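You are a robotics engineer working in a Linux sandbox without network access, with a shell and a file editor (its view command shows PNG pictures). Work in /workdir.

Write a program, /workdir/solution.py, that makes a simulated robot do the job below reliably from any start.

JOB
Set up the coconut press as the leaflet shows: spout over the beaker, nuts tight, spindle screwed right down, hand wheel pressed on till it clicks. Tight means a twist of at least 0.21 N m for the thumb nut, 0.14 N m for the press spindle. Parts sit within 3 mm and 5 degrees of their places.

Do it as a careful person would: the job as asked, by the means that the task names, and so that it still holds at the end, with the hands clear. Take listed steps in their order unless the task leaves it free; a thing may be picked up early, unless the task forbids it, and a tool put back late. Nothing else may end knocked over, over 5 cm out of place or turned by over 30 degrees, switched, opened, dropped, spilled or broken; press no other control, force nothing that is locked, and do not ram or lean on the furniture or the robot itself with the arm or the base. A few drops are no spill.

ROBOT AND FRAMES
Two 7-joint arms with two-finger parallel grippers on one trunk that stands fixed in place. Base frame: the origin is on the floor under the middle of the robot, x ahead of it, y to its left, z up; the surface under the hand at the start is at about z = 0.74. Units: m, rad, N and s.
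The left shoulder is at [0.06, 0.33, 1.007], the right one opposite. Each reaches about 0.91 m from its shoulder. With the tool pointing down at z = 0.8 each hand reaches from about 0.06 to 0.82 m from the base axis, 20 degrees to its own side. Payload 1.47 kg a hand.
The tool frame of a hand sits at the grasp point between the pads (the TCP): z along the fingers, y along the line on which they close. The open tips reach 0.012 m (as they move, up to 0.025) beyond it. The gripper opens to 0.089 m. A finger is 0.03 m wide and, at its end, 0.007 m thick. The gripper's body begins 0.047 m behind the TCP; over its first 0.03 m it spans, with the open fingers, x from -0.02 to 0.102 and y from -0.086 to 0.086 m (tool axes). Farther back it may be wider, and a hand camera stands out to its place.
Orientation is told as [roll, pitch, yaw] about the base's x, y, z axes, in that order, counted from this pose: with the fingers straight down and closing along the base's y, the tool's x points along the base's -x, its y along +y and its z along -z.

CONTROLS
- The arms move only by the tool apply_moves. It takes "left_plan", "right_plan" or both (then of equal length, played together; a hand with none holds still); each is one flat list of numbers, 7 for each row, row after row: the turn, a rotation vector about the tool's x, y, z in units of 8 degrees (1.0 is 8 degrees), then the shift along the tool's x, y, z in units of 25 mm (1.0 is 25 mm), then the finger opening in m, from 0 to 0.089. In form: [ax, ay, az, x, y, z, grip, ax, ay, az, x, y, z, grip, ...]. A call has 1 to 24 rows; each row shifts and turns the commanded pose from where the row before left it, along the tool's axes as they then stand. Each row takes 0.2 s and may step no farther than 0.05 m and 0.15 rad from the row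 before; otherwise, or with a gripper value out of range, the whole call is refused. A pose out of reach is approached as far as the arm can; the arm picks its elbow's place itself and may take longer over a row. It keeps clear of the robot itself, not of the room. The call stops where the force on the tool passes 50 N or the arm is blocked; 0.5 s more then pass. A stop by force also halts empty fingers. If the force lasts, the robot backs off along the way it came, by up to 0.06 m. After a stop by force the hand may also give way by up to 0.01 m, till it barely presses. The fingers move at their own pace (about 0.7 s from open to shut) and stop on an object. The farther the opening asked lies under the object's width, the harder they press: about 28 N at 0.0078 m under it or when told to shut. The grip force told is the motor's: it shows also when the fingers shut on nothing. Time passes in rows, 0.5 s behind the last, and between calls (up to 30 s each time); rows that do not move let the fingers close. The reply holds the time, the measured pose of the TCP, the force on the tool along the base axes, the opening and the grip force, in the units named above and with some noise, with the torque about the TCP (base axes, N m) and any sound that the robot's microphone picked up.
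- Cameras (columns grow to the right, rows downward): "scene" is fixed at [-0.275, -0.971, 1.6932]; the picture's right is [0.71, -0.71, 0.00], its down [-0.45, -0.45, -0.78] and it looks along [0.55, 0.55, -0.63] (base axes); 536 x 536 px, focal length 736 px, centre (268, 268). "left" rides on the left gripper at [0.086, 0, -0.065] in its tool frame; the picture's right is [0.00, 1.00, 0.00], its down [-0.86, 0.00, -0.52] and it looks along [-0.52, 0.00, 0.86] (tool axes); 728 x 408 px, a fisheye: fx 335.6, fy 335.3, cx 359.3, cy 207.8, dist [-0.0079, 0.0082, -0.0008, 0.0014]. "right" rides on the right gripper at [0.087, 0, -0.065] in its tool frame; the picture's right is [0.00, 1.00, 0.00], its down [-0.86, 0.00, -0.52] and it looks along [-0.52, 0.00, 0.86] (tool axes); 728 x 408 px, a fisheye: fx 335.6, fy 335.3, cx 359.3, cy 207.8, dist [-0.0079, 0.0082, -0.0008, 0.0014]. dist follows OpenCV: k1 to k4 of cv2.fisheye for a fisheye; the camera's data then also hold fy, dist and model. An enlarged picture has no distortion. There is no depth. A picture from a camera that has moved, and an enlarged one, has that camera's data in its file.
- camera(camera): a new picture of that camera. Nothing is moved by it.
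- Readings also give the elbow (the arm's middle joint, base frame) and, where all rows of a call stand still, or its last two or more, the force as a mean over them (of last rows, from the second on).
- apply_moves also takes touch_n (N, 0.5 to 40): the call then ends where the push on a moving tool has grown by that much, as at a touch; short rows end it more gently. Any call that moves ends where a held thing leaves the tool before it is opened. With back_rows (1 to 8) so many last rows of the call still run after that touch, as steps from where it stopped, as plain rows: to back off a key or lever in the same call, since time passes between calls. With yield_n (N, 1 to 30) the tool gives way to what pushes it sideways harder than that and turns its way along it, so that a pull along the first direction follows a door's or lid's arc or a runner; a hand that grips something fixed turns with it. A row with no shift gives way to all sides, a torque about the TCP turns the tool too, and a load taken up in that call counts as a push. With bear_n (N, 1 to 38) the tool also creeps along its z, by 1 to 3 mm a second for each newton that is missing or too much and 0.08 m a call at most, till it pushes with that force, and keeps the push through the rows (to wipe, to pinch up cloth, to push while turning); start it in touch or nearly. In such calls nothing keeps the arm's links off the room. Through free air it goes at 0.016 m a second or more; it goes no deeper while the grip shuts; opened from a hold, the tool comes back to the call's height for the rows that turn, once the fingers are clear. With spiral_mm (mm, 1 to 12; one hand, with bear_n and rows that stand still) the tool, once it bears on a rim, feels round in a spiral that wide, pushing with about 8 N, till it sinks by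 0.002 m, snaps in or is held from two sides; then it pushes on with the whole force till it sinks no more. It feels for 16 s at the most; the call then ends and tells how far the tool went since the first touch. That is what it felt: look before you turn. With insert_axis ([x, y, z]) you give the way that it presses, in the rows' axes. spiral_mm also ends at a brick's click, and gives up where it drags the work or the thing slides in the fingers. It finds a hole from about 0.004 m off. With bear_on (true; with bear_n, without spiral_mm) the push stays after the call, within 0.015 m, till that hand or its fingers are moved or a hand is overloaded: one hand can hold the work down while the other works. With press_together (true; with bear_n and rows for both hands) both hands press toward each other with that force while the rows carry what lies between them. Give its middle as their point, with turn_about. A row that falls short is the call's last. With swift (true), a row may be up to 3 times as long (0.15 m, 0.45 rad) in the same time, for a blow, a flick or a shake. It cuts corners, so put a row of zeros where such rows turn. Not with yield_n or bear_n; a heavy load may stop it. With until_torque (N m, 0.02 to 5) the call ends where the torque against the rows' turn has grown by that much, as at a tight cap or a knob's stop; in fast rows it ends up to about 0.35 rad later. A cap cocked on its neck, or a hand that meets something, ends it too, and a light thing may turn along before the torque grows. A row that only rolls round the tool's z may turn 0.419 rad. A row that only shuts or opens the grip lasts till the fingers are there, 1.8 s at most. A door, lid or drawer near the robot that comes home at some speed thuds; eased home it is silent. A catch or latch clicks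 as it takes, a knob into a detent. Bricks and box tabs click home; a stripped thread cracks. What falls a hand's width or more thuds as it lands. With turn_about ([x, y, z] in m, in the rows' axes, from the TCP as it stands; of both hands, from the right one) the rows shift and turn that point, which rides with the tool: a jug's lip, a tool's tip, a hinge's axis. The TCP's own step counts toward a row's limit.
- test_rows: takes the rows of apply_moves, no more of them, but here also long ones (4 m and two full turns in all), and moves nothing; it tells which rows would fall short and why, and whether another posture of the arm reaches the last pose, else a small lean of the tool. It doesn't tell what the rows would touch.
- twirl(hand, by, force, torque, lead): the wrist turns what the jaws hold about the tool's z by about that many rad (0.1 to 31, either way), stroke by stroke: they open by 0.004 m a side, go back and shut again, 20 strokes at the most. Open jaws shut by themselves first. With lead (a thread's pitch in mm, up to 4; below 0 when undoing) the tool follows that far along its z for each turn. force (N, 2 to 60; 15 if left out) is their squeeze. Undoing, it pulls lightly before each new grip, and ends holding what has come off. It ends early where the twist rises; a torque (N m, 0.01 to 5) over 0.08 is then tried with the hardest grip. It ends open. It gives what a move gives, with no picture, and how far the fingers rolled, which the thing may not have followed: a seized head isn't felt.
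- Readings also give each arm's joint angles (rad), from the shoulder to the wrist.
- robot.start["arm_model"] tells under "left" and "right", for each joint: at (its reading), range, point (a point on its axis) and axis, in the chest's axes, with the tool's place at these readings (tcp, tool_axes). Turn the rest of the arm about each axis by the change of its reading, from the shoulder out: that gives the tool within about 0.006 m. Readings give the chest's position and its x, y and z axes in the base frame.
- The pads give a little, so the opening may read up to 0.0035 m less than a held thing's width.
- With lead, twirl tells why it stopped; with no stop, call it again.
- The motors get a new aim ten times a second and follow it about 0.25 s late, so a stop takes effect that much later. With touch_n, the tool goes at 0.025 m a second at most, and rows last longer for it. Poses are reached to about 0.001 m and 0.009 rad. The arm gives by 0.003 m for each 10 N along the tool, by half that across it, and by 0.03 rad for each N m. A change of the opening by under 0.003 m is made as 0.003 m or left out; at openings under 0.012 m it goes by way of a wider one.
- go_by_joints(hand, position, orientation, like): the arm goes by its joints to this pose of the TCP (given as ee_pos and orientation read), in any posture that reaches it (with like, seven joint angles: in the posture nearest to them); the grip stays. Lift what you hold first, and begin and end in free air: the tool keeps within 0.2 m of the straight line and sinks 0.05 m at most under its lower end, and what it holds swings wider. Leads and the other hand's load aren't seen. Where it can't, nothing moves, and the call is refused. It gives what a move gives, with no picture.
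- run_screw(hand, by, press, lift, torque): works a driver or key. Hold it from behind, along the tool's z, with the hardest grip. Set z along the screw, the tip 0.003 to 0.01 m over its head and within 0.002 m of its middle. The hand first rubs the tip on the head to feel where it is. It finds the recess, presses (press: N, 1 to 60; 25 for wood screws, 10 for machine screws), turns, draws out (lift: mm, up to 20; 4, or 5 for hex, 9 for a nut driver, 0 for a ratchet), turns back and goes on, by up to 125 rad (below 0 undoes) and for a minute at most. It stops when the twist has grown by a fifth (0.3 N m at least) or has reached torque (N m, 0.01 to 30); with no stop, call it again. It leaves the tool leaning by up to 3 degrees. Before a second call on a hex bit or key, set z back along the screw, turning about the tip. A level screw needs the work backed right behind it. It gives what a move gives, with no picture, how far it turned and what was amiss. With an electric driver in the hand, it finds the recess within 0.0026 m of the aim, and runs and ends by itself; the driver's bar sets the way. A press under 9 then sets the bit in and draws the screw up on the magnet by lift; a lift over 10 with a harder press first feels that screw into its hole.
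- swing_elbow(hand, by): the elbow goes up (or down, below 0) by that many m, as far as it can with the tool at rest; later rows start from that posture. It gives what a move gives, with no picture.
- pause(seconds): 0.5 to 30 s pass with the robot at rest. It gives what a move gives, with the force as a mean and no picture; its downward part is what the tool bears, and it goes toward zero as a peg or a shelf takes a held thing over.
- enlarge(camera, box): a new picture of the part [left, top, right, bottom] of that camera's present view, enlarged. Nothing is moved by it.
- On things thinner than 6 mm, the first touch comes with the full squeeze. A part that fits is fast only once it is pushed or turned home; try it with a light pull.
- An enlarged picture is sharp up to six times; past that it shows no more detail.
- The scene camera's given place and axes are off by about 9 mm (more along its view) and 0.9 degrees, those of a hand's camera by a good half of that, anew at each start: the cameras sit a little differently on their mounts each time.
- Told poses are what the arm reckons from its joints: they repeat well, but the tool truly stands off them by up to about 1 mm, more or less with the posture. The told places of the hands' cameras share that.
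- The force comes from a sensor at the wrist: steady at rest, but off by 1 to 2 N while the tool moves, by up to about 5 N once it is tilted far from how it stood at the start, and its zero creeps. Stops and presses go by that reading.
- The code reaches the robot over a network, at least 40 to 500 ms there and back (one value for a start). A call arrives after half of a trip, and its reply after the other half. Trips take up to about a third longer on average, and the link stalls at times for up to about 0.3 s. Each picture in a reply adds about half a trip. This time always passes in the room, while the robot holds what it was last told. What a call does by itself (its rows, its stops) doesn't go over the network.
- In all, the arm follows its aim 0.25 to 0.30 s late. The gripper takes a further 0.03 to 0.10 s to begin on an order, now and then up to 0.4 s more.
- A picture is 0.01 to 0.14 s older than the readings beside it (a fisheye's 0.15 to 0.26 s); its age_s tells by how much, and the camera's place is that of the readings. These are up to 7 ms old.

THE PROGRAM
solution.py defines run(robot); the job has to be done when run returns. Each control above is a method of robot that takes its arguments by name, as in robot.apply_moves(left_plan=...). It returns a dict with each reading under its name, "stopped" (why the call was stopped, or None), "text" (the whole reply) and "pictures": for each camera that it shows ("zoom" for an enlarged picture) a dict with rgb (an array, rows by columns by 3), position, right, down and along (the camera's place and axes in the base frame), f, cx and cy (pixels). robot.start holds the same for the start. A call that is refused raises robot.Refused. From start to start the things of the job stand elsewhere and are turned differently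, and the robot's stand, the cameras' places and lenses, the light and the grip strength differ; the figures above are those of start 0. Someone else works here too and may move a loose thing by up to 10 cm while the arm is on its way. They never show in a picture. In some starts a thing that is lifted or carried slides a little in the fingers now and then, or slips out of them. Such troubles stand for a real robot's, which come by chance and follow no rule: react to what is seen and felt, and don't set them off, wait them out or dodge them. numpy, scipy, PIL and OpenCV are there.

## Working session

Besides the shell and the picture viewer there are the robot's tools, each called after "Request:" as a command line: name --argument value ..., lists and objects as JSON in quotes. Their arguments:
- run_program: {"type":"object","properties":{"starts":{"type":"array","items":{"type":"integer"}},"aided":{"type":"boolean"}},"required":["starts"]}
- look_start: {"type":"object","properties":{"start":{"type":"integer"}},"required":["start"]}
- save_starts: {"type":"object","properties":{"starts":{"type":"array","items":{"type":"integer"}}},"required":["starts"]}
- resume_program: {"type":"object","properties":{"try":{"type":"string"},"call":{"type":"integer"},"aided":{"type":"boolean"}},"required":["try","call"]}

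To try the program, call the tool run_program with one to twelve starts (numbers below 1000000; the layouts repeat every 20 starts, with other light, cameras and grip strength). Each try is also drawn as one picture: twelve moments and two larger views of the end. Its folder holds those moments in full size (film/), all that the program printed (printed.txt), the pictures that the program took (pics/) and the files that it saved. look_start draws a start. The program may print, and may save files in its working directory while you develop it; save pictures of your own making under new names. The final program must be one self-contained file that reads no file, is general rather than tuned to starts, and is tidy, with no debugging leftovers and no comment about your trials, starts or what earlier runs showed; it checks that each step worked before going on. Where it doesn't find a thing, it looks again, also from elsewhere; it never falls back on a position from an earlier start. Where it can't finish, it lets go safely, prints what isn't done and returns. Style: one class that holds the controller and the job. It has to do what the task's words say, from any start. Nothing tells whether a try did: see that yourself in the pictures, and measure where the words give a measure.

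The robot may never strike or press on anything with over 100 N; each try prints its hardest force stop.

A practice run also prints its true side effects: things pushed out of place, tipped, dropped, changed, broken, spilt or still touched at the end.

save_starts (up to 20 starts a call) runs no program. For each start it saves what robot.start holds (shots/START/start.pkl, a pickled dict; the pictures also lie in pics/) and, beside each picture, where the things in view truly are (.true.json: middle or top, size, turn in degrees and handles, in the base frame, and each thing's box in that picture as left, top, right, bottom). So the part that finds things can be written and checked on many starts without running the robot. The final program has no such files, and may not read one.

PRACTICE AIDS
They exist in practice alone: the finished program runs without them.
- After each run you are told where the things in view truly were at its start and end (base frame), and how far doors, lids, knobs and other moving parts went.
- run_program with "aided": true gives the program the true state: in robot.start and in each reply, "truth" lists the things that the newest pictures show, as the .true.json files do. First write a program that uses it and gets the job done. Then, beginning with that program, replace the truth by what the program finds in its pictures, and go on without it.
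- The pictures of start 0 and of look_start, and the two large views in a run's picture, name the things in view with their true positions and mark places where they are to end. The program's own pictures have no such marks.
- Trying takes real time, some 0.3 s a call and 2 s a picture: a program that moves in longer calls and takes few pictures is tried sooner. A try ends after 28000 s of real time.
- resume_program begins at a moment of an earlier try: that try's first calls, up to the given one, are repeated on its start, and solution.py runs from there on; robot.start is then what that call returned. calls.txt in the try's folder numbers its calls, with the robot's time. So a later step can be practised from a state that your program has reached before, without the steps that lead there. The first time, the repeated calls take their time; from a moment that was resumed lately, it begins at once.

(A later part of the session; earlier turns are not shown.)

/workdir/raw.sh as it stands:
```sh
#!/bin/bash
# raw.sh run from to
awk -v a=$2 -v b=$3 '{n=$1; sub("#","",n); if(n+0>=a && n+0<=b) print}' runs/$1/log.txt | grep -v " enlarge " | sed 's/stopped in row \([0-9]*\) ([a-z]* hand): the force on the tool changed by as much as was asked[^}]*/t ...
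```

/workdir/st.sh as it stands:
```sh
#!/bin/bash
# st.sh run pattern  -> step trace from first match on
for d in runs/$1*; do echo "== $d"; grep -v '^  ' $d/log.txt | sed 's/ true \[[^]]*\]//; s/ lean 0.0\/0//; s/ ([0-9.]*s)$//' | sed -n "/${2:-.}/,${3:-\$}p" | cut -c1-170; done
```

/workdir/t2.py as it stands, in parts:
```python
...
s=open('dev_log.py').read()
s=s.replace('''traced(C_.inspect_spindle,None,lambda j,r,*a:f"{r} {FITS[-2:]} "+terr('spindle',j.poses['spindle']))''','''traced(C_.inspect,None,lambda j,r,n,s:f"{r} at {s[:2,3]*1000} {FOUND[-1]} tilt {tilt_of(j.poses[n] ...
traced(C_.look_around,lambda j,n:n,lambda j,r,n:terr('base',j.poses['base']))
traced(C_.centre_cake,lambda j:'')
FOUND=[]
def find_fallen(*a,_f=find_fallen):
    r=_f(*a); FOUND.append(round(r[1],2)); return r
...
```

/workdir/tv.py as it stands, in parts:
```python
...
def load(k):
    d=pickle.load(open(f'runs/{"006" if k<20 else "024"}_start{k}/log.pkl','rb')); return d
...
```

Request:
run_program --starts '[4,6,8,12,14,18,21,22,23,25,29,34]' --aided true

```text
start 4: the program ran to its end; ended at 1558 s after 751 calls; force stops 0; side effects: none; picture: runs/031_start4/film.png
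truly, at the start (base frame, m): coconut press base middle [0.509, -0.066, 0.838], turned 79.0 degrees; milk beaker middle [0.369, 0.141, 0.76], turned -9.0 degrees; spout pan middle [0.558, 0.164, 0.753], turned -110.0 degrees; press basket middle [0.551, 0.345, 0.771], turned 91.0 degrees; grated coconut cake middle [0.367, 0.275, 0.768], turned -100.0 degrees; pressing plate middle [0.335, 0.023, 0.759], turned 7.0 degrees; cross bar middle [0.745, -0.332, 0.75], turned 19.0 degrees; thumb nut middle [0.409, -0.293, 0.748], turned -152.0 degrees; thumb nut middle [0.334, -0.459, 0.748], turned -55.0 degrees; press spindle middle [0.569, -0.345, 0.752], turned -15.0 degrees; hand wheel middle [0.463, -0.476, 0.756], turned 26.0 degrees; spindle holder middle [0.475, -0.26, 0.755], turned -90.0 degrees; leaflet middle [0.787, 0.028, 0.873], turned -87.0 degrees; coconut dish middle [0.367, 0.275, 0.745], turned -100.0 degrees
truly, at the end (base frame, m): coconut press base middle [0.509, -0.066, 0.838], turned 79.0 degrees; milk beaker middle [0.571, -0.078, 0.775], turned -81.0 degrees; spout pan middle [0.492, -0.063, 0.819], turned 80.0 degrees; press basket middle [0.478, -0.061, 0.841], turned 66.0 degrees; pressing plate middle [0.478, -0.061, 0.877], turned -5.0 degrees; cross bar middle [0.477, -0.059, 0.912], turned 79.0 degrees; thumb nut middle [0.463, -0.141, 0.926], turned -145.0 degrees; thumb nut middle [0.494, 0.02, 0.926], turned -50.0 degrees; press spindle middle [0.477, -0.059, 0.933], turned -125.0 degrees; hand wheel middle [0.477, -0.059, 0.973], turned 75.0 degrees; coconut dish middle [0.367, 0.276, 0.745], turned -100.0 degrees; spindle holder middle [0.475, -0.26, 0.755], turned -90.0 degrees
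Trouble with the second nut: stopped in row 4 (right hand): the held thing left the tool; the commanded pose is now the measured one.
Trouble with the spindle: stopped in row 4 (right hand): the held thing left the tool; the commanded pose is now the measured one.
The press is set up.

start 6: the program ran to its end; ended at 1364 s after 639 calls; force stops 0; side effects: none; picture: runs/031_start6/film.png
truly, at the start (base frame, m): coconut press base middle [0.542, -0.057, 0.838], turned -98.0 degrees; milk beaker middle [0.487, 0.14, 0.76], turned 157.0 degrees; spout pan middle [0.636, 0.142, 0.753], turned 103.0 degrees; press basket middle [0.602, 0.29, 0.771], turned 62.0 degrees; grated coconut cake middle [0.449, 0.288, 0.768], turned -102.0 degrees; pressing plate middle [0.367, -0.134, 0.759], turned -166.0 degrees; cross bar middle [0.664, -0.331, 0.75], turned -86.0 degrees; thumb nut middle [0.436, -0.329, 0.748], turned 152.0 degrees; thumb nut middle [0.403, -0.425, 0.748], turned 113.0 degrees; press spindle middle [0.497, -0.179, 0.752], turned 176.0 degrees; hand wheel middle [0.568, -0.364, 0.756], turned 91.0 degrees; coconut dish middle [0.449, 0.288, 0.745], turned -102.0 degrees; spindle holder middle [0.525, -0.26, 0.755], turned -90.0 degrees; leaflet middle [0.841, 0.081, 0.873], turned -90.0 degrees
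truly, at the end (base frame, m): coconut press base middle [0.542, -0.057, 0.838], turned -98.0 degrees; milk beaker middle [0.48, -0.047, 0.775], turned 179.0 degrees; spout pan middle [0.559, -0.059, 0.819], turned -98.0 degrees; press basket middle [0.573, -0.061, 0.841], turned -82.0 degrees; grated coconut cake middle [0.573, -0.061, 0.834], turned -141.0 degrees; pressing plate middle [0.574, -0.061, 0.877], turned -158.0 degrees; cross bar middle [0.573, -0.061, 0.912], turned 82.0 degrees; thumb nut middle [0.584, 0.02, 0.926], turned -95.0 degrees; thumb nut middle [0.561, -0.142, 0.926], turned 136.0 degrees; press spindle middle [0.573, -0.061, 0.933], turned -67.0 degrees; hand wheel middle [0.573, -0.061, 0.973], turned 112.0 degrees; coconut dish middle [0.449, 0.288, 0.745], turned -102.0 degrees; spindle holder middle [0.525, -0.26, 0.755], turned -90.0 degrees
Trouble with the plate: the plate is not where it was.
The press is set up.

start 8: the program ran to its end; ended at 1452 s after 559 calls; force stops 0; side effects: none; picture: runs/031_start8/film.png
truly, at the start (base frame, m): coconut press base middle [0.481, -0.046, 0.838], turned -88.0 degrees; milk beaker middle [0.348, 0.127, 0.76], turned 135.0 degrees; spout pan middle [0.558, 0.181, 0.753], turned -89.0 degrees; press basket middle [0.546, 0.384, 0.771], turned -147.0 degrees; grated coconut cake middle [0.355, 0.322, 0.768], turned -97.0 degrees; pressing plate middle [0.324, -0.251, 0.759], turned -117.0 degrees; cross bar middle [0.564, -0.285, 0.75], turned -97.0 degrees; thumb nut middle [0.341, -0.431, 0.748], turned 44.0 degrees; thumb nut middle [0.292, -0.509, 0.748], turned -68.0 degrees; press spindle middle [0.419, -0.32, 0.752], turned -113.0 degrees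; hand wheel middle [0.452, -0.461, 0.756], turned 175.0 degrees; spindle holder middle [0.475, -0.26, 0.755], turned -90.0 degrees; leaflet middle [0.79, -0.024, 0.873], turned -85.0 degrees; coconut dish middle [0.355, 0.322, 0.745], turned -97.0 degrees
truly, at the end (base frame, m): coconut press base middle [0.481, -0.046, 0.838], turned -88.0 degrees; milk beaker middle [0.419, -0.048, 0.775], turned 78.0 degrees; spout pan middle [0.497, -0.046, 0.819], turned -89.0 degrees; press basket middle [0.5, 0.037, 0.84], turned -146.0 degrees; grated coconut cake middle [0.355, 0.322, 0.768], turned -97.0 degrees; pressing plate middle [0.324, -0.251, 0.759], turned -117.0 degrees; cross bar middle [0.564, -0.285, 0.75], turned -97.0 degrees; thumb nut middle [0.341, -0.431, 0.748], turned 44.0 degrees; thumb nut middle [0.292, -0.509, 0.748], turned -68.0 degrees; press spindle middle [0.419, -0.32, 0.752], turned -113.0 degrees; hand wheel middle [0.452, -0.461, 0.756], turned 175.0 degrees; coconut dish middle [0.355, 0.322, 0.745], turned -97.0 degrees; spindle holder middle [0.475, -0.26, 0.755], turned -90.0 degrees
Trouble with the basket: stopped in row 23 (left hand): the held thing left the tool; the commanded pose is now the measured one.
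Trouble with the basket: the basket is not where it was.
Stopped: the basket is nowhere to be seen. Not done: basket, cake, plate, bar, first nut, second nut, spindle, wheel.

start 12: the program ran to its end; ended at 1229 s after 617 calls; force stops 0; side effects: none; picture: runs/031_start12/film.png
truly, at the start (base frame, m): coconut press base middle [0.457, 0.026, 0.838], turned -10.0 degrees; milk beaker middle [0.399, 0.264, 0.76], turned 97.0 degrees; spout pan middle [0.558, 0.294, 0.753], turned -117.0 degrees; press basket middle [0.561, 0.47, 0.771], turned 47.0 degrees; grated coconut cake middle [0.376, 0.42, 0.768], turned -91.0 degrees; pressing plate middle [0.352, -0.176, 0.759], turned -90.0 degrees; cross bar middle [0.608, -0.293, 0.75], turned -63.0 degrees; thumb nut middle [0.365, -0.293, 0.748], turned 86.0 degrees; thumb nut middle [0.366, -0.4, 0.748], turned -33.0 degrees; press spindle middle [0.493, -0.171, 0.756], turned -70.0 degrees; hand wheel middle [0.499, -0.281, 0.756], turned -98.0 degrees; spindle holder middle [0.507, -0.146, 0.755], turned -84.0 degrees
truly, at the end (base frame, m): coconut press base middle [0.457, 0.026, 0.838], turned -10.0 degrees; milk beaker middle [0.446, -0.036, 0.775], turned 11.0 degrees; spout pan middle [0.461, 0.043, 0.819], turned -10.0 degrees; press basket middle [0.465, 0.057, 0.841], turned -38.0 degrees; pressing plate middle [0.465, 0.057, 0.877], turned -86.0 degrees; cross bar middle [0.464, 0.057, 0.912], turned -10.0 degrees; thumb nut middle [0.382, 0.072, 0.926], turned 122.0 degrees; thumb nut middle [0.544, 0.042, 0.926], turned -88.0 degrees; press spindle middle [0.464, 0.057, 0.933], turned -6.0 degrees; hand wheel middle [0.464, 0.057, 0.973], turned -45.0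 degrees; coconut dish middle [0.376, 0.421, 0.745], turned -91.0 degrees
Trouble with the spindle: stopped in row 5 (right hand): the held thing left the tool; the commanded pose is now the measured one.
The press is set up.

start 14: the program ran to its end; ended at 1304 s after 651 calls; force stops 0; side effects: none; picture: runs/031_start14/film.png
truly, at the start (base frame, m): coconut press base middle [0.478, 0.042, 0.838], turned 44.0 degrees; milk beaker middle [0.333, 0.256, 0.76], turned -179.0 degrees; spout pan middle [0.501, 0.278, 0.753], turned -93.0 degrees; press basket middle [0.619, 0.477, 0.771], turned 83.0 degrees; grated coconut cake middle [0.4, 0.45, 0.768], turned -66.0 degrees; pressing plate middle [0.334, -0.451, 0.759], turned -9.0 degrees; cross bar middle [0.637, -0.306, 0.75], turned 134.0 degrees; thumb nut middle [0.377, -0.213, 0.748], turned 144.0 degrees; thumb nut middle [0.36, -0.294, 0.748], turned -116.0 degrees; press spindle middle [0.493, -0.287, 0.752], turned 1.0 degrees; hand wheel middle [0.432, -0.358, 0.756], turned -155.0 degrees; spindle holder middle [0.475, -0.16, 0.755], turned -90.0 degrees
truly, at the end (base frame, m): coconut press base middle [0.478, 0.042, 0.838], turned 45.0 degrees; milk beaker middle [0.523, -0.002, 0.775], turned 136.0 degrees; spout pan middle [0.466, 0.055, 0.819], turned 44.0 degrees; press basket middle [0.456, 0.065, 0.841], turned 53.0 degrees; pressing plate middle [0.457, 0.064, 0.877], turned 110.0 degrees; cross bar middle [0.456, 0.063, 0.912], turned -135.0 degrees; thumb nut middle [0.515, 0.122, 0.926], turned 157.0 degrees; thumb nut middle [0.398, 0.007, 0.926], turned -69.0 degrees; press spindle middle [0.456, 0.063, 0.933], turned -134.0 degrees;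 hand wheel middle [0.456, 0.063, 0.973], turned -111.0 degrees; coconut dish middle [0.4, 0.45, 0.745], turned -66.0 degrees
Trouble with the second nut: stopped in row 4 (right hand): the held thing left the tool; the commanded pose is now the measured one.
The press is set up.

start 18: the program ran to its end; ended at 1610 s after 779 calls; force stops 0; side effects: none; picture: runs/031_start18/film.png
truly, at the start (base frame, m): coconut press base middle [0.552, 0.055, 0.838], turned -62.0 degrees; milk beaker middle [0.351, 0.047, 0.76], turned 114.0 degrees; spout pan middle [0.607, 0.286, 0.753], turned -88.0 degrees; press basket middle [0.72, 0.421, 0.771], turned 11.0 degrees; grated coconut cake middle [0.427, 0.294, 0.768], turned -88.0 degrees; pressing plate middle [0.372, -0.155, 0.759], turned -110.0 degrees; cross bar middle [0.649, -0.208, 0.75], turned 110.0 degrees; thumb nut middle [0.374, -0.264, 0.748], turned 143.0 degrees; thumb nut middle [0.446, -0.308, 0.748], turned -46.0 degrees; press spindle middle [0.543, -0.105, 0.752], turned -95.0 degrees; hand wheel middle [0.543, -0.297, 0.756], turned -59.0 degrees; spindle holder middle [0.492, -0.157, 0.755], turned -58.0 degrees; coconut dish middle [0.427, 0.294, 0.745], turned -88.0 degrees; leaflet middle [0.849, 0.04, 0.873], turned -82.0 degrees
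truly, at the end (base frame, m): coconut press base middle [0.552, 0.055, 0.838], turned -62.0 degrees; milk beaker middle [0.497, 0.026, 0.775], turned 81.0 degrees; spout pan middle [0.567, 0.063, 0.819], turned -61.0 degrees; press basket middle [0.582, 0.071, 0.841], turned -112.0 degrees; pressing plate middle [0.582, 0.071, 0.877], turned -64.0 degrees; cross bar middle [0.581, 0.07, 0.912], turned -62.0 degrees; thumb nut middle [0.619, -0.002, 0.926], turned 24.0 degrees; thumb nut middle [0.541, 0.142, 0.926], turned -132.0 degrees; press spindle middle [0.581, 0.07, 0.933], turned -119.0 degrees; hand wheel middle [0.581, 0.07, 0.973], turned -150.0 degrees; coconut dish middle [0.428, 0.294, 0.745], turned -88.0 degrees
Trouble with the cake: the cake doesn't come up with the fingers.
Trouble with the spindle: stopped in row 4 (right hand): the held thing left the tool; the commanded pose is now the measured one.
The press is set up.

start 21: the simulator could not run this start; take another

start 22: the program ran to its end; ended at 1696 s after 817 calls; force stops 0; side effects: none; picture: runs/031_start22/film.png
truly, at the start (base frame, m): coconut press base middle [0.401, 0.006, 0.838], turned 104.0 degrees; milk beaker middle [0.331, 0.232, 0.76], turned -166.0 degrees; spout pan middle [0.505, 0.271, 0.753], turned -18.0 degrees; press basket middle [0.485, 0.445, 0.771], turned -172.0 degrees; grated coconut cake middle [0.339, 0.358, 0.768], turned -83.0 degrees; pressing plate middle [0.34, -0.312, 0.759], turned -170.0 degrees; cross bar middle [0.567, -0.134, 0.75], turned 93.0 degrees; thumb nut middle [0.248, -0.192, 0.748], turned -66.0 degrees; thumb nut middle [0.303, -0.445, 0.748], turned 24.0 degrees; press spindle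 middle [0.482, -0.205, 0.752], turned -76.0 degrees; hand wheel middle [0.454, -0.4, 0.756], turned -32.0 degrees; spindle holder middle [0.425, -0.21, 0.755], turned -90.0 degrees; leaflet middle [0.728, 0.021, 0.873], turned -83.0 degrees; coconut dish middle [0.339, 0.358, 0.745], turned -83.0 degrees
truly, at the end (base frame, m): coconut press base middle [0.401, 0.006, 0.838], turned 104.0 degrees; milk beaker middle [0.462, 0.021, 0.775], turned 143.0 degrees; spout pan middle [0.385, 0.002, 0.819], turned 103.0 degrees; press basket middle [0.371, -0.001, 0.841], turned 172.0 degrees; pressing plate middle [0.371, -0.001, 0.877], turned -109.0 degrees; cross bar middle [0.371, -0.002, 0.912], turned 103.0 degrees; thumb nut middle [0.351, 0.078, 0.926], turned -38.0 degrees; thumb nut middle [0.39, -0.081, 0.926], turned 86.0 degrees; press spindle middle [0.371, -0.002, 0.933], turned 58.0 degrees; hand wheel middle [0.371, -0.002, 0.973], turned -25.0 degrees; coconut dish middle [0.339, 0.358, 0.745], turned -83.0 degrees
Trouble with the cake: the cake doesn't come up with the fingers.
Trouble with the spindle: stopped in row 4 (left hand): the held thing left the tool; the commanded pose is now the measured one.
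Trouble with the wheel: stopped in row 6 (right hand): the held thing left the tool; the commanded pose is now the measured one.
The press is set up.

start 23: the program ran to its end; ended at 1471 s after 755 calls; force stops 0; side effects: none; picture: runs/031_start23/film.png
truly, at the start (base frame, m): coconut press base middle [0.598, -0.03, 0.838], turned -180.0 degrees; milk beaker middle [0.378, 0.148, 0.76], turned 92.0 degrees; spout pan middle [0.568, 0.196, 0.753], turned 98.0 degrees; press basket middle [0.672, 0.443, 0.771], turned 109.0 degrees; grated coconut cake middle [0.525, 0.357, 0.768], turned -80.0 degrees; pressing plate middle [0.417, 0.015, 0.759], turned -124.0 degrees; cross bar middle [0.75, -0.375, 0.75], turned -147.0 degrees; thumb nut middle [0.463, -0.363, 0.748], turned 110.0 degrees; thumb nut middle [0.524, -0.458, 0.748], turned -48.0 degrees; press spindle middle [0.572, -0.182, 0.752], turned 16.0 degrees; hand wheel middle [0.368, -0.182, 0.756], turned -41.0 degrees; spindle holder middle [0.525, -0.26, 0.755], turned -90.0 degrees
truly, at the end (base frame, m): coconut press base middle [0.598, -0.03, 0.838], turned -180.0 degrees; milk beaker middle [0.598, 0.032, 0.775], turned 122.0 degrees; spout pan middle [0.598, -0.047, 0.819], turned -180.0 degrees; press basket middle [0.6, -0.062, 0.841], turned 110.0 degrees; pressing plate middle [0.6, -0.062, 0.877], turned -122.0 degrees; cross bar middle [0.599, -0.061, 0.912], turned 180.0 degrees; thumb nut middle [0.516, -0.062, 0.926], turned 128.0 degrees; thumb nut middle [0.68, -0.061, 0.926], turned 3.0 degrees; press spindle middle [0.599, -0.061, 0.933], turned 76.0 degrees; hand wheel middle [0.599, -0.061, 0.973], turned -42.0 degrees; coconut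 dish middle [0.525, 0.357, 0.745], turned -80.0 degrees; spindle holder middle [0.525, -0.26, 0.755], turned -90.0 degrees
Trouble with the second nut: stopped in row 6 (right hand): the held thing left the tool; the commanded pose is now the measured one.
Trouble with the second nut: stopped in row 10 (right hand): the held thing left the tool; the commanded pose is now the measured one.
The press is set up.

start 25: the program ran to its end; ended at 1749 s after 756 calls; force stops 0; side effects: none; picture: runs/031_start25/film.png
truly, at the start (base frame, m): coconut press base middle [0.55, 0.128, 0.838], turned 56.0 degrees; milk beaker middle [0.364, 0.026, 0.76], turned -134.0 degrees; spout pan middle [0.649, 0.346, 0.753], turned -88.0 degrees; press basket middle [0.677, 0.534, 0.771], turned 118.0 degrees; grated coconut cake middle [0.41, 0.448, 0.768], turned -63.0 degrees; pressing plate middle [0.392, -0.083, 0.759], turned -169.0 degrees; cross bar middle [0.729, -0.223, 0.75], turned -169.0 degrees; thumb nut middle [0.357, -0.186, 0.748], turned 175.0 degrees; thumb nut middle [0.435, -0.336, 0.748], turned -158.0 degrees; press spindle middle [0.595, -0.095, 0.752], turned 100.0 degrees; hand wheel middle [0.555, -0.309, 0.756], turned 38.0 degrees; spindle holder middle [0.525, -0.11, 0.755], turned -90.0 degrees; coconut dish middle [0.41, 0.448, 0.745], turned -63.0 degrees; leaflet middle [0.84, 0.219, 0.873], turned -90.0 degrees
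truly, at the end (base frame, m): coconut press base middle [0.55, 0.128, 0.838], turned 56.0 degrees; milk beaker middle [0.603, 0.094, 0.775], turned -124.0 degrees; spout pan middle [0.536, 0.137, 0.819], turned 56.0 degrees; press basket middle [0.524, 0.145, 0.841], turned 148.0 degrees; pressing plate middle [0.525, 0.145, 0.877], turned -114.0 degrees; cross bar middle [0.524, 0.145, 0.912], turned -123.0 degrees; thumb nut middle [0.479, 0.077, 0.926], turned -171.0 degrees; thumb nut middle [0.57, 0.214, 0.926], turned 48.0 degrees; press spindle middle [0.524, 0.145, 0.933], turned -62.0 degrees; hand wheel middle [0.524, 0.145, 0.973], turned -55.0 degrees; coconut dish middle [0.41, 0.448, 0.745], turned -63.0 degrees
Trouble with the basket: stopped in row 7 (left hand): the held thing left the tool; the commanded pose is now the measured one.
Trouble with the bar: stopped in row 4 (right hand): the held thing left the tool; the commanded pose is now the measured one.
The press is set up.

start 29: the program ran to its end; ended at 1290 s after 570 calls; force stops 0; side effects: none; picture: runs/031_start29/film.png
truly, at the start (base frame, m): coconut press base middle [0.406, 0.087, 0.838], turned 87.0 degrees; milk beaker middle [0.366, 0.258, 0.76], turned -14.0 degrees; spout pan middle [0.584, 0.323, 0.753], turned -98.0 degrees; press basket middle [0.757, 0.391, 0.771], turned 138.0 degrees; grated coconut cake middle [0.435, 0.491, 0.768], turned -63.0 degrees; pressing plate middle [0.597, 0.084, 0.759], turned 141.0 degrees; cross bar middle [0.582, -0.282, 0.75], turned -81.0 degrees; thumb nut middle [0.465, -0.176, 0.748], turned -109.0 degrees; thumb nut middle [0.369, -0.253, 0.748], turned 151.0 degrees; press spindle middle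 [0.386, -0.095, 0.752], turned 107.0 degrees; hand wheel middle [0.474, -0.312, 0.756], turned -149.0 degrees; spindle holder middle [0.525, -0.11, 0.755], turned -90.0 degrees; coconut dish middle [0.435, 0.491, 0.745], turned -63.0 degrees
truly, at the end (base frame, m): coconut press base middle [0.406, 0.087, 0.838], turned 87.0 degrees; milk beaker middle [0.469, 0.084, 0.775], turned -61.0 degrees; spout pan middle [0.389, 0.087, 0.819], turned 87.0 degrees; press basket middle [0.374, 0.087, 0.841], turned 60.0 degrees; pressing plate middle [0.375, 0.087, 0.877], turned 121.0 degrees; cross bar middle [0.374, 0.089, 0.912], turned 87.0 degrees; thumb nut middle [0.379, 0.171, 0.926], turned -82.0 degrees; thumb nut middle [0.37, 0.007, 0.926], turned 166.0 degrees; press spindle middle [0.374, 0.089, 0.933], turned -46.0 degrees; hand wheel middle [0.374, 0.089, 0.973], turned -92.0 degrees; coconut dish middle [0.435, 0.491, 0.745], turned -63.0 degrees
The press is set up.

start 34: the program ran to its end; ended at 1225 s after 612 calls; force stops 0; side effects: none; picture: runs/031_start34/film.png
truly, at the start (base frame, m): coconut press base middle [0.478, 0.042, 0.838], turned 44.0 degrees; milk beaker middle [0.333, 0.256, 0.76], turned -179.0 degrees; spout pan middle [0.501, 0.278, 0.753], turned -93.0 degrees; press basket middle [0.619, 0.477, 0.771], turned 83.0 degrees; grated coconut cake middle [0.4, 0.45, 0.768], turned -66.0 degrees; pressing plate middle [0.334, -0.451, 0.759], turned -9.0 degrees; cross bar middle [0.637, -0.306, 0.75], turned 134.0 degrees; thumb nut middle [0.377, -0.213, 0.748], turned 144.0 degrees; thumb nut middle [0.36, -0.294, 0.748], turned -116.0 degrees; press spindle middle [0.493, -0.287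, 0.752], turned 1.0 degrees; hand wheel middle [0.432, -0.358, 0.756], turned -155.0 degrees; spindle holder middle [0.475, -0.16, 0.755], turned -90.0 degrees; coconut dish middle [0.4, 0.45, 0.745], turned -66.0 degrees; leaflet middle [0.792, 0.032, 0.873], turned -78.0 degrees
truly, at the end (base frame, m): coconut press base middle [0.478, 0.042, 0.838], turned 44.0 degrees; milk beaker middle [0.523, -0.003, 0.775], turned 136.0 degrees; spout pan middle [0.466, 0.055, 0.819], turned 45.0 degrees; press basket middle [0.456, 0.065, 0.841], turned 53.0 degrees; pressing plate middle [0.457, 0.065, 0.877], turned 109.0 degrees; cross bar middle [0.455, 0.065, 0.912], turned -136.0 degrees; thumb nut middle [0.398, 0.007, 0.926], turned 147.0 degrees; thumb nut middle [0.515, 0.122, 0.926], turned 154.0 degrees; press spindle middle [0.455, 0.065, 0.933], turned -134.0 degrees; hand wheel middle [0.455, 0.065, 0.973], turned -111.0 degrees; coconut dish middle [0.4, 0.45, 0.745], turned -66.0 degrees
The press is set up.
```

```bash
cd /workdir; ./st.sh 031_start8 "> place basket" | head -50; for r in 18 22; do n=$(grep -m1 "doesn't come up" runs/031_start$r/log.txt | cut -d' ' -f1 | tr -d '#'); ./raw.sh 031_start$r $((n-6)) $n; done
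```

```text
== runs/031_start8
#130 t270/528 > place basket
#130 < plan basket left grasp 0 cost 0.60 take -45 give 30 
#135 < measure basket 0.80 err [-0.5  0.3  0. ]
#138 < measure basket 0.74 err [-0.5 -0.1  0. ]
#142 !! place stopped in row 23 (left hand): the held thing left the tool; the commanded pose is now the measured one
#142 t301/575 > free_hand 
#147 t312/584 > look_around basket
weak cake 0.44
#176 < look_around err [0.6 0.4 0. ] yaw 0.1
#176 t353/643 > place basket
#176 t353/643 > find_again basket
#185 < inspect 0.13 at [515.8   1.4] tilt 26 err [ 18.9 -30.   23.1] lean 26.2/40
#212 < inspect 0.35 at [612.8 -27.5] tilt 92 err [105.  -55.  -58.4] lean 88.5/40
#224 < inspect 0.07 at [544.6 -23.6] tilt 119 err [ 56.5 -57.   45.2] lean 61.2/40
#236 < inspect 0.07 at [544.4 -60.2] tilt 92 err [ 32.2 -83.7  35.7] lean 88.2/40
#275 < inspect 0.20 at [ 834.5 -701.3] tilt 90 err [ 344.  -742.4  -57.4] lean 90.0/40
#285 < inspect 0.07 at [ 786.1 -701.2] tilt 62 err [ 276.4 -728.8  -47.7] lean 62.3/40
#297 < inspect 0.11 at [497.4 632.9] tilt 79 err [ -1.4 588.5 -52.3] lean 79.5/40
#297 < plan basket left grasp 41 cost 1.38 take -90 give -120 RELAY [531.  180.5 761.3]30
#303 !! measure the basket is not where it was
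#303 !! place the basket is not where it was
#303 t777/1470 > free_hand 
#308 t792/1486 > look_around basket
#335 < look_around err [0.6 0.4 0. ] yaw 0.1
#335 t831/1544 > place basket
#335 t831/1544 > find_again basket
#343 < inspect 0.10 at [605. -18.] tilt 87 err [104.5 -58.8 -56.8] lean 87.0/40
#397 < inspect 0.20 at [ 834.4 -701.3] tilt 90 err [ 344.6 -742.4  -57.4] lean 90.0/40
#407 < inspect 0.07 at [ 788.5 -701.1] tilt 124 err [ 299.7 -744.1  -48.2] lean 56.3/40
#419 < inspect 0.22 at [385.9 630.1] tilt 90 err [-126.1  581.7  -57.4] lean 90.0/40
#465 < inspect 0.33 at [ 418.5 -111.9] tilt 90 err [ -86.1 -137.2  -43.4] lean 90.0/40
#475 < inspect 0.06 at [354.  -23.9] tilt 29 err [-157.7  -49.9  -53. ] lean 28.9/40
#487 < inspect 0.13 at [378.3 684.4] tilt 90 err [-133.9  643.9  -57.4] lean 90.0/40
#535 < inspect 0.05 at [747.6 718.3] tilt 120 err [246.3 669.3 -46.6] lean 60.1/40
#545 < inspect 0.33 at [613.8 664.5] tilt 69 err [121.3 615.1 -49.5] lean 69.2/40
#555 < inspect 0.01 at [613.9 806.9] tilt 120 err [115.  759.  -46.1] lean 59.6/40
#555 !! find_again the basket is nowhere to be seen
#555 !! place the basket is nowhere to be seen
#555 t1433/2930 > free_hand 
  #158 t318 l {'touch_n': 4} p [427.7 294.1  64.1] o [0.0, 0.002, 3.137] F [0.2, 0.2, -0.1] M [-0.03, 0.02, 0.0] g 74.8 0.2 
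#160 < measure cake 0.48 err [1.  0.2 0. ] lean 0.0/0 true [0.427, 0.294, 0.768] (0.2s)
  #161 t321 l  p [428.5 294.   65.5] o [0.0, 0.003, 3.137] F [-1.6, 0.3, 5.1] M [-0.06, 0.02, -0.02] g 43.2 17.1 
  #162 t322 l  p [428.  293.8  64.1] o [0.0, 0.002, -3.138] F [0.4, 0.5, -0.1] M [-0.07, 0.06, 0.0] g 58.0 0.1 
  #163 t324 l  p [428.  293.9  64.2] o [0.0, 0.002, -3.138] F [0.0, 0.3, -0.1] M [-0.04, 0.01, 0.01] g 88.8 0.0 
  #164 t326 l  p [427.5 294.  139.4] o [0.0, 0.002, -3.138] F [0.3, 0.0, -0.2] M [-0.01, 0.04, 0.0] g 88.8 0.0 
#164 !! place the cake doesn't come up with the fingers
#164 t326/625 > free_hand 
  #156 t315 l {'touch_n': 4} p [339.5 358.2  64.7] o [0.0, -0.002, 3.14] F [0.0, -0.7, -0.4] M [0.12, -0.01, 0.01] g 74.9 0.0 
#158 < measure cake 0.49 err [1.9 0.  0. ] lean 0.0/0 true [0.339, 0.358, 0.768] (0.2s)
  #159 t318 l  p [339.9 358.4  63.9] o [0.0, -0.002, 3.14] F [-0.1, -0.3, -0.3] M [0.05, -0.03, 0.02] g 56.3 0.1 {'stopped': 'stopped in row 1 (left hand): the held thing left the tool; the commanded pose is now the measured one'}
  #160 t320 l  p [339.9 358.4  63.9] o [0.0, -0.002, 3.14] F [0.0, -0.7, -0.4] M [0.12, 0.0, 0.02] g 57.0 0.0 
  #161 t321 l  p [339.9 358.4  63.9] o [0.0, -0.002, 3.14] F [-0.1, -0.7, -0.4] M [0.11, -0.03, 0.01] g 88.9 0.1 
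  #162 t324 l  p [339.9 358.2 138.7] o [0.0, -0.002, 3.138] F [0.0, -0.4, -0.6] M [0.06, 0.0, 0.02] g 88.9 0.0 
#162 !! place the cake doesn't come up with the fingers
#162 t324/630 > free_hand 
```

View /workdir/runs/031_start8/film.png

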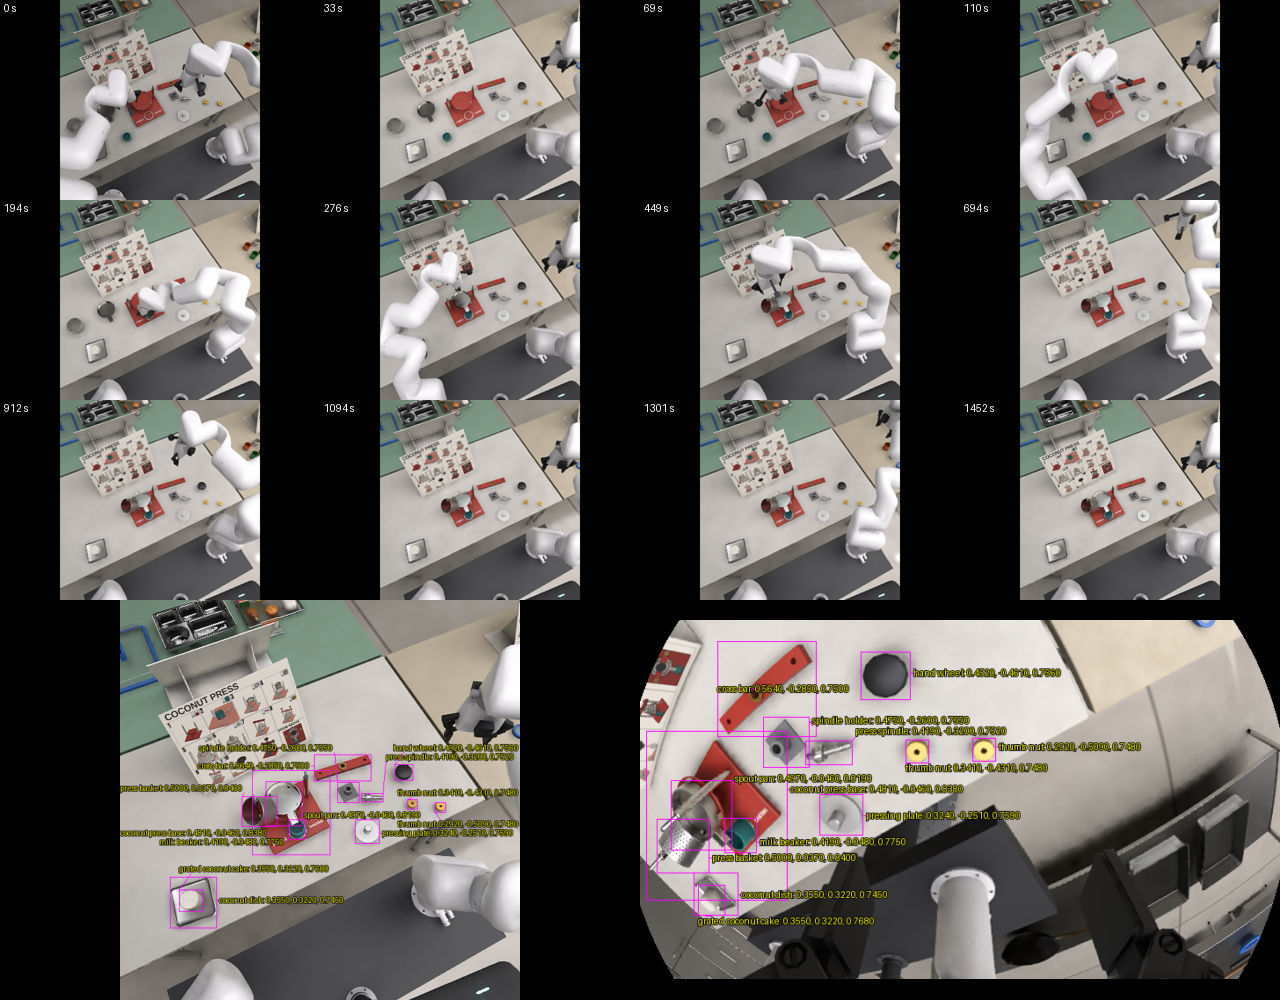

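```bash
cd /workdir && cat > ck.py <<'E'
import glob,re,pickle,numpy as np
rows=[]
for f in sorted(glob.glob('runs/0[23]*/log.txt')):
    k=int(re.search(r'start(\d+)',f)[1]); L=open(f).read().split('\n')
    try: S=pickle.load(open(f[:-7]+'snap.pkl','rb'))
    except Exception: continue
    T=[t for s in S.values() for t in s['truth'] if t['name'].endswith('cake')]
    if not T: continue
    on=False; seq=[]; yaw=None
    for l in L:
        if '< plan cake' in l: on=True
        if on and 'apply' in l:
            m=re.search(r'o \[([^]]*)\] F \[([^]]*)\].* g ([\d.]+) ([\d.]+)',l)
            if float(m[3])<60 or seq:
                if yaw is None: yaw=float(m[1].split(',')[2])
                seq.append(f"{m[3]}/{m[4]}/z{m[2].split(',')[2].strip()}"+('!' if 'left the' in l else ''))
            if len(seq)==4: break
    if seq: rows.append(((np.degrees(yaw)-T[0]['yaw'])%90,f[5:-8],seq))
for r in sorted(rows): print(f'{r[0]:.0f}',r[1],*r[2])
E
python3 ck.py; grep -n "" runs/031_start18/calls.txt | sed -n 159,164p | cut -c1-400
```

```text
3 025_start9 48.8/2.8/z1.8 48.4/2.0/z-1.0 48.4/2.3/z-1.2 48.4/2.4/z-1.0
3 031_start29 47.7/3.3/z2.0 47.7/2.5/z-1.0 47.7/2.7/z-0.8 47.7/3.1/z-0.9
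3 026_start9 48.8/2.3/z2.7 48.4/2.5/z-0.9 48.4/2.2/z-1.0 48.4/2.4/z-0.8
3 027_start9 48.4/2.3/z1.6 48.4/2.2/z-1.0 48.4/2.5/z-0.8 48.4/2.4/z-1.1
3 028_start9 47.2/3.6/z3.1 47.2/3.6/z-1.0 47.2/3.5/z-0.9 47.2/3.8/z-1.0
4 029_start19 48.1/3.7/z2.2 47.6/2.3/z-0.7 48.1/2.8/z-0.8 48.1/3.3/z-0.8
7 029_start8 47.9/2.8/z1.6 47.9/2.6/z-0.6 47.9/2.7/z-0.7 47.9/2.3/z-0.7
7 025_start28 48.4/2.6/z2.3 48.4/2.4/z-0.9 48.4/2.9/z-0.8 48.4/2.3/z-0.7
7 026_start28 48.4/3.0/z1.5 48.4/2.6/z-1.0 48.4/2.4/z-0.9 48.4/2.8/z-0.5
7 027_start28 48.4/2.7/z1.4 48.0/2.5/z-0.8 48.0/2.5/z-0.7 48.0/2.9/z-0.9
11 029_start7 47.2/3.8/z2.9 47.2/3.1/z-1.3 47.2/2.5/z-1.2 47.2/2.9/z-1.3
12 029_start13 47.6/2.6/z1.1 47.6/2.1/z-0.7 47.6/2.2/z-0.8 47.6/2.5/z-1.2
12 031_start6 47.1/3.1/z1.0 47.1/2.9/z-0.7 47.1/3.0/z-0.9 47.1/2.1/z-0.6
16 031_start12 47.5/3.2/z1.8 47.3/2.6/z-0.8 47.3/2.5/z-0.9 47.3/2.7/z-0.9
16 029_start12 47.5/3.3/z2.0 47.5/2.7/z-0.8 47.5/2.5/z-0.9 47.5/2.7/z-1.1
24 029_start10 47.6/3.4/z2.8 47.6/2.9/z-0.9 47.6/3.4/z-0.7 47.6/3.1/z-0.8
35 028_start11 48.0/3.9/z1.9 49.2/9.0/z0.0! 47.2/3.0/z-0.6 47.2/2.9/z-0.6
35 027_start17 24.8/0.0/z-0.1 24.8/0.0/z0.0 74.7/0.1/z0.2 74.7/0.0/z0.1
35 028_start17 24.8/0.1/z0.1 24.8/0.0/z-0.1 74.7/0.1/z0.0 74.7/0.2/z0.1
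36 026_start17 24.8/0.0/z-0.1 24.8/0.0/z-0.1 74.7/0.0/z0.4 74.7/0.0/z0.3
69 028_start16 48.1/3.1/z2.3 47.7/2.8/z-0.3 47.7/2.9/z-0.6 47.7/2.7/z-0.2
73 028_start0 47.5/2.6/z1.7 47.5/2.4/z-1.4 47.5/2.9/z-1.4 47.5/2.8/z-1.2
78 028_start5 47.6/3.4/z2.1 47.3/2.1/z-0.8 47.3/2.6/z-0.9 47.3/2.2/z-0.6
78 031_start25 47.2/3.5/z1.3 47.2/2.9/z-1.1 47.2/2.4/z-1.0 46.8/2.7/z-1.4!
80 026_start3 48.5/2.4/z1.3 48.5/1.5/z-0.6 48.5/2.2/z-0.6 48.5/1.9/z-0.8
80 031_start23 47.3/3.6/z2.0 47.3/2.5/z-0.8 47.3/3.2/z-1.0 47.3/2.2/z-0.7
80 027_start3 48.5/2.6/z1.8 48.5/2.1/z-0.8 48.5/1.9/z-0.7 48.5/1.9/z-0.6
80 028_start3 47.2/3.4/z1.8 47.2/2.6/z-0.7 47.2/2.8/z-0.6 47.2/3.5/z-0.5
80 029_start15 47.5/3.3/z2.2 47.5/1.9/z-0.6 47.5/2.6/z-0.9 47.5/2.2/z-0.9
80 025_start3 48.5/2.4/z2.1 48.5/2.1/z-0.7 48.5/2.1/z-0.8 48.5/1.7/z-0.6
81 031_start14 47.3/4.3/z2.8 47.3/2.1/z-0.5 47.3/3.3/z-0.6 47.3/2.7/z-0.1
81 031_start34 47.5/3.5/z1.7 47.5/2.9/z-1.5 47.5/2.2/z-1.5 47.5/2.9/z-1.7
81 029_start14 47.6/3.2/z2.3 47.6/2.7/z-0.3 46.2/0.1/z0.5! 57.1/0.0/z0.4
83 028_start2 47.5/1.8/z-0.1! 47.5/1.8/z0.1 47.5/1.1/z0.0 47.5/1.4/z-0.2
83 031_start22 56.3/0.1/z-0.3! 57.0/0.0/z-0.4 88.9/0.1/z-0.4 88.9/0.0/z-0.6
85 031_start4 48.0/3.6/z2.1 47.6/3.3/z-0.6 47.6/2.9/z-0.7 47.6/3.1/z-0.3
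85 029_start4 47.6/2.9/z2.2 47.6/2.4/z-0.1 47.6/2.9/z-0.1 47.6/2.9/z-0.2
88 031_start18 43.2/17.1/z5.1 58.0/0.1/z-0.1 88.8/0.0/z-0.1 88.8/0.0/z-0.2
88 029_start18 47.6/3.0/z1.7 47.6/2.7/z-1.3 47.6/3.1/z-1.1 47.6/3.1/z-1.7
159:159 319.6 s pause
160:160 319.7 s enlarge
161:161 321.4 s apply_moves
162:162 322.5 s apply_moves
163:163 323.5 s apply_moves
164:164 326.4 s apply_moves
```

```bash
cd /workdir && for d in runs/031*; do awk -v d=$d '/< plan /{n=0; name=$4} /apply/{n++; prev2=prev; prev=$0} /!! place stopped/{s=prev2; sub(/ o \[.*/,"",s); t=prev; sub(/ o \[.*/,"",t); print d, name, n, s, "->", t, $7}' $d/log.txt; done | sed 's/apply . //g; s/runs.031_//' | cut -c1-170; ./st.sh 031_start23 "> place second nut" "> screw second" | tail -32; ./st.sh 031_start25 "> place basket" "> place cake" | head -20
```

```text
start12 spindle 9   #420 t828  p [ 481.2 -199.5   83.7] ->   #421 t830  p [ 465.3 -251.5  113.6] 5
start14 second 9   #344 t671 {'touch_n': 12} p [ 360.8 -294.4   34.8] ->   #345 t672  p [ 366.6 -294.    64.5] 4
start18 spindle 10   #521 t1056  p [ 570.5 -121.    71.9] ->   #522 t1058  p [570.4 -86.2 137.8] 4
start22 spindle 8   #505 t1004 {'touch_n': 12} p [ 495.8 -193.9   35.5] ->   #506 t1006  p [ 506.  -185.5   62.8] 4
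start22 wheel 10   #676 t1354  p [ 455.  -400.9   74.4] ->   #677 t1358  p [ 428.4 -273.7   82.3] 6
start23 second 8   #349 t648  p [ 526.4 -464.9   64.1] ->   #350 t651  p [ 569.5 -351.6   64.9] 6
start23 second 10   #430 t818  p [ 598.5 -439.2   56.9] ->   #431 t820  p [ 551.1 -402.7   67.8] 10
start25 basket 8   #127 t288  p [648.3 503.6  97.2] ->   #128 t292  p [609.2 356.2  97.6] 7
start25 bar 9   #281 t644 {'touch_n': 12} p [ 728.4 -223.7   33.2] ->   #282 t646  p [ 721.9 -224.3   64.7] 4
start4 second 8   #334 t686 {'touch_n': 12} p [ 410.1 -291.6   34.5] ->   #335 t687  p [ 415.4 -291.8   63.9] 4
start4 spindle 11   #551 t1131 {'touch_n': 12} p [ 620.  -355.7   34.5] ->   #552 t1132  p [ 621.3 -369.2   62.8] 4
start8 basket 8   #141 t294  p [574.8 413.1  96.7] ->   #142 t301  p [550.4  23.5 285.5] 23
== runs/031_start23
== runs/031_start25sed: -e expression #1, char 22: unexpected ','
sed: -e expression #1, char 18: unexpected ','
```

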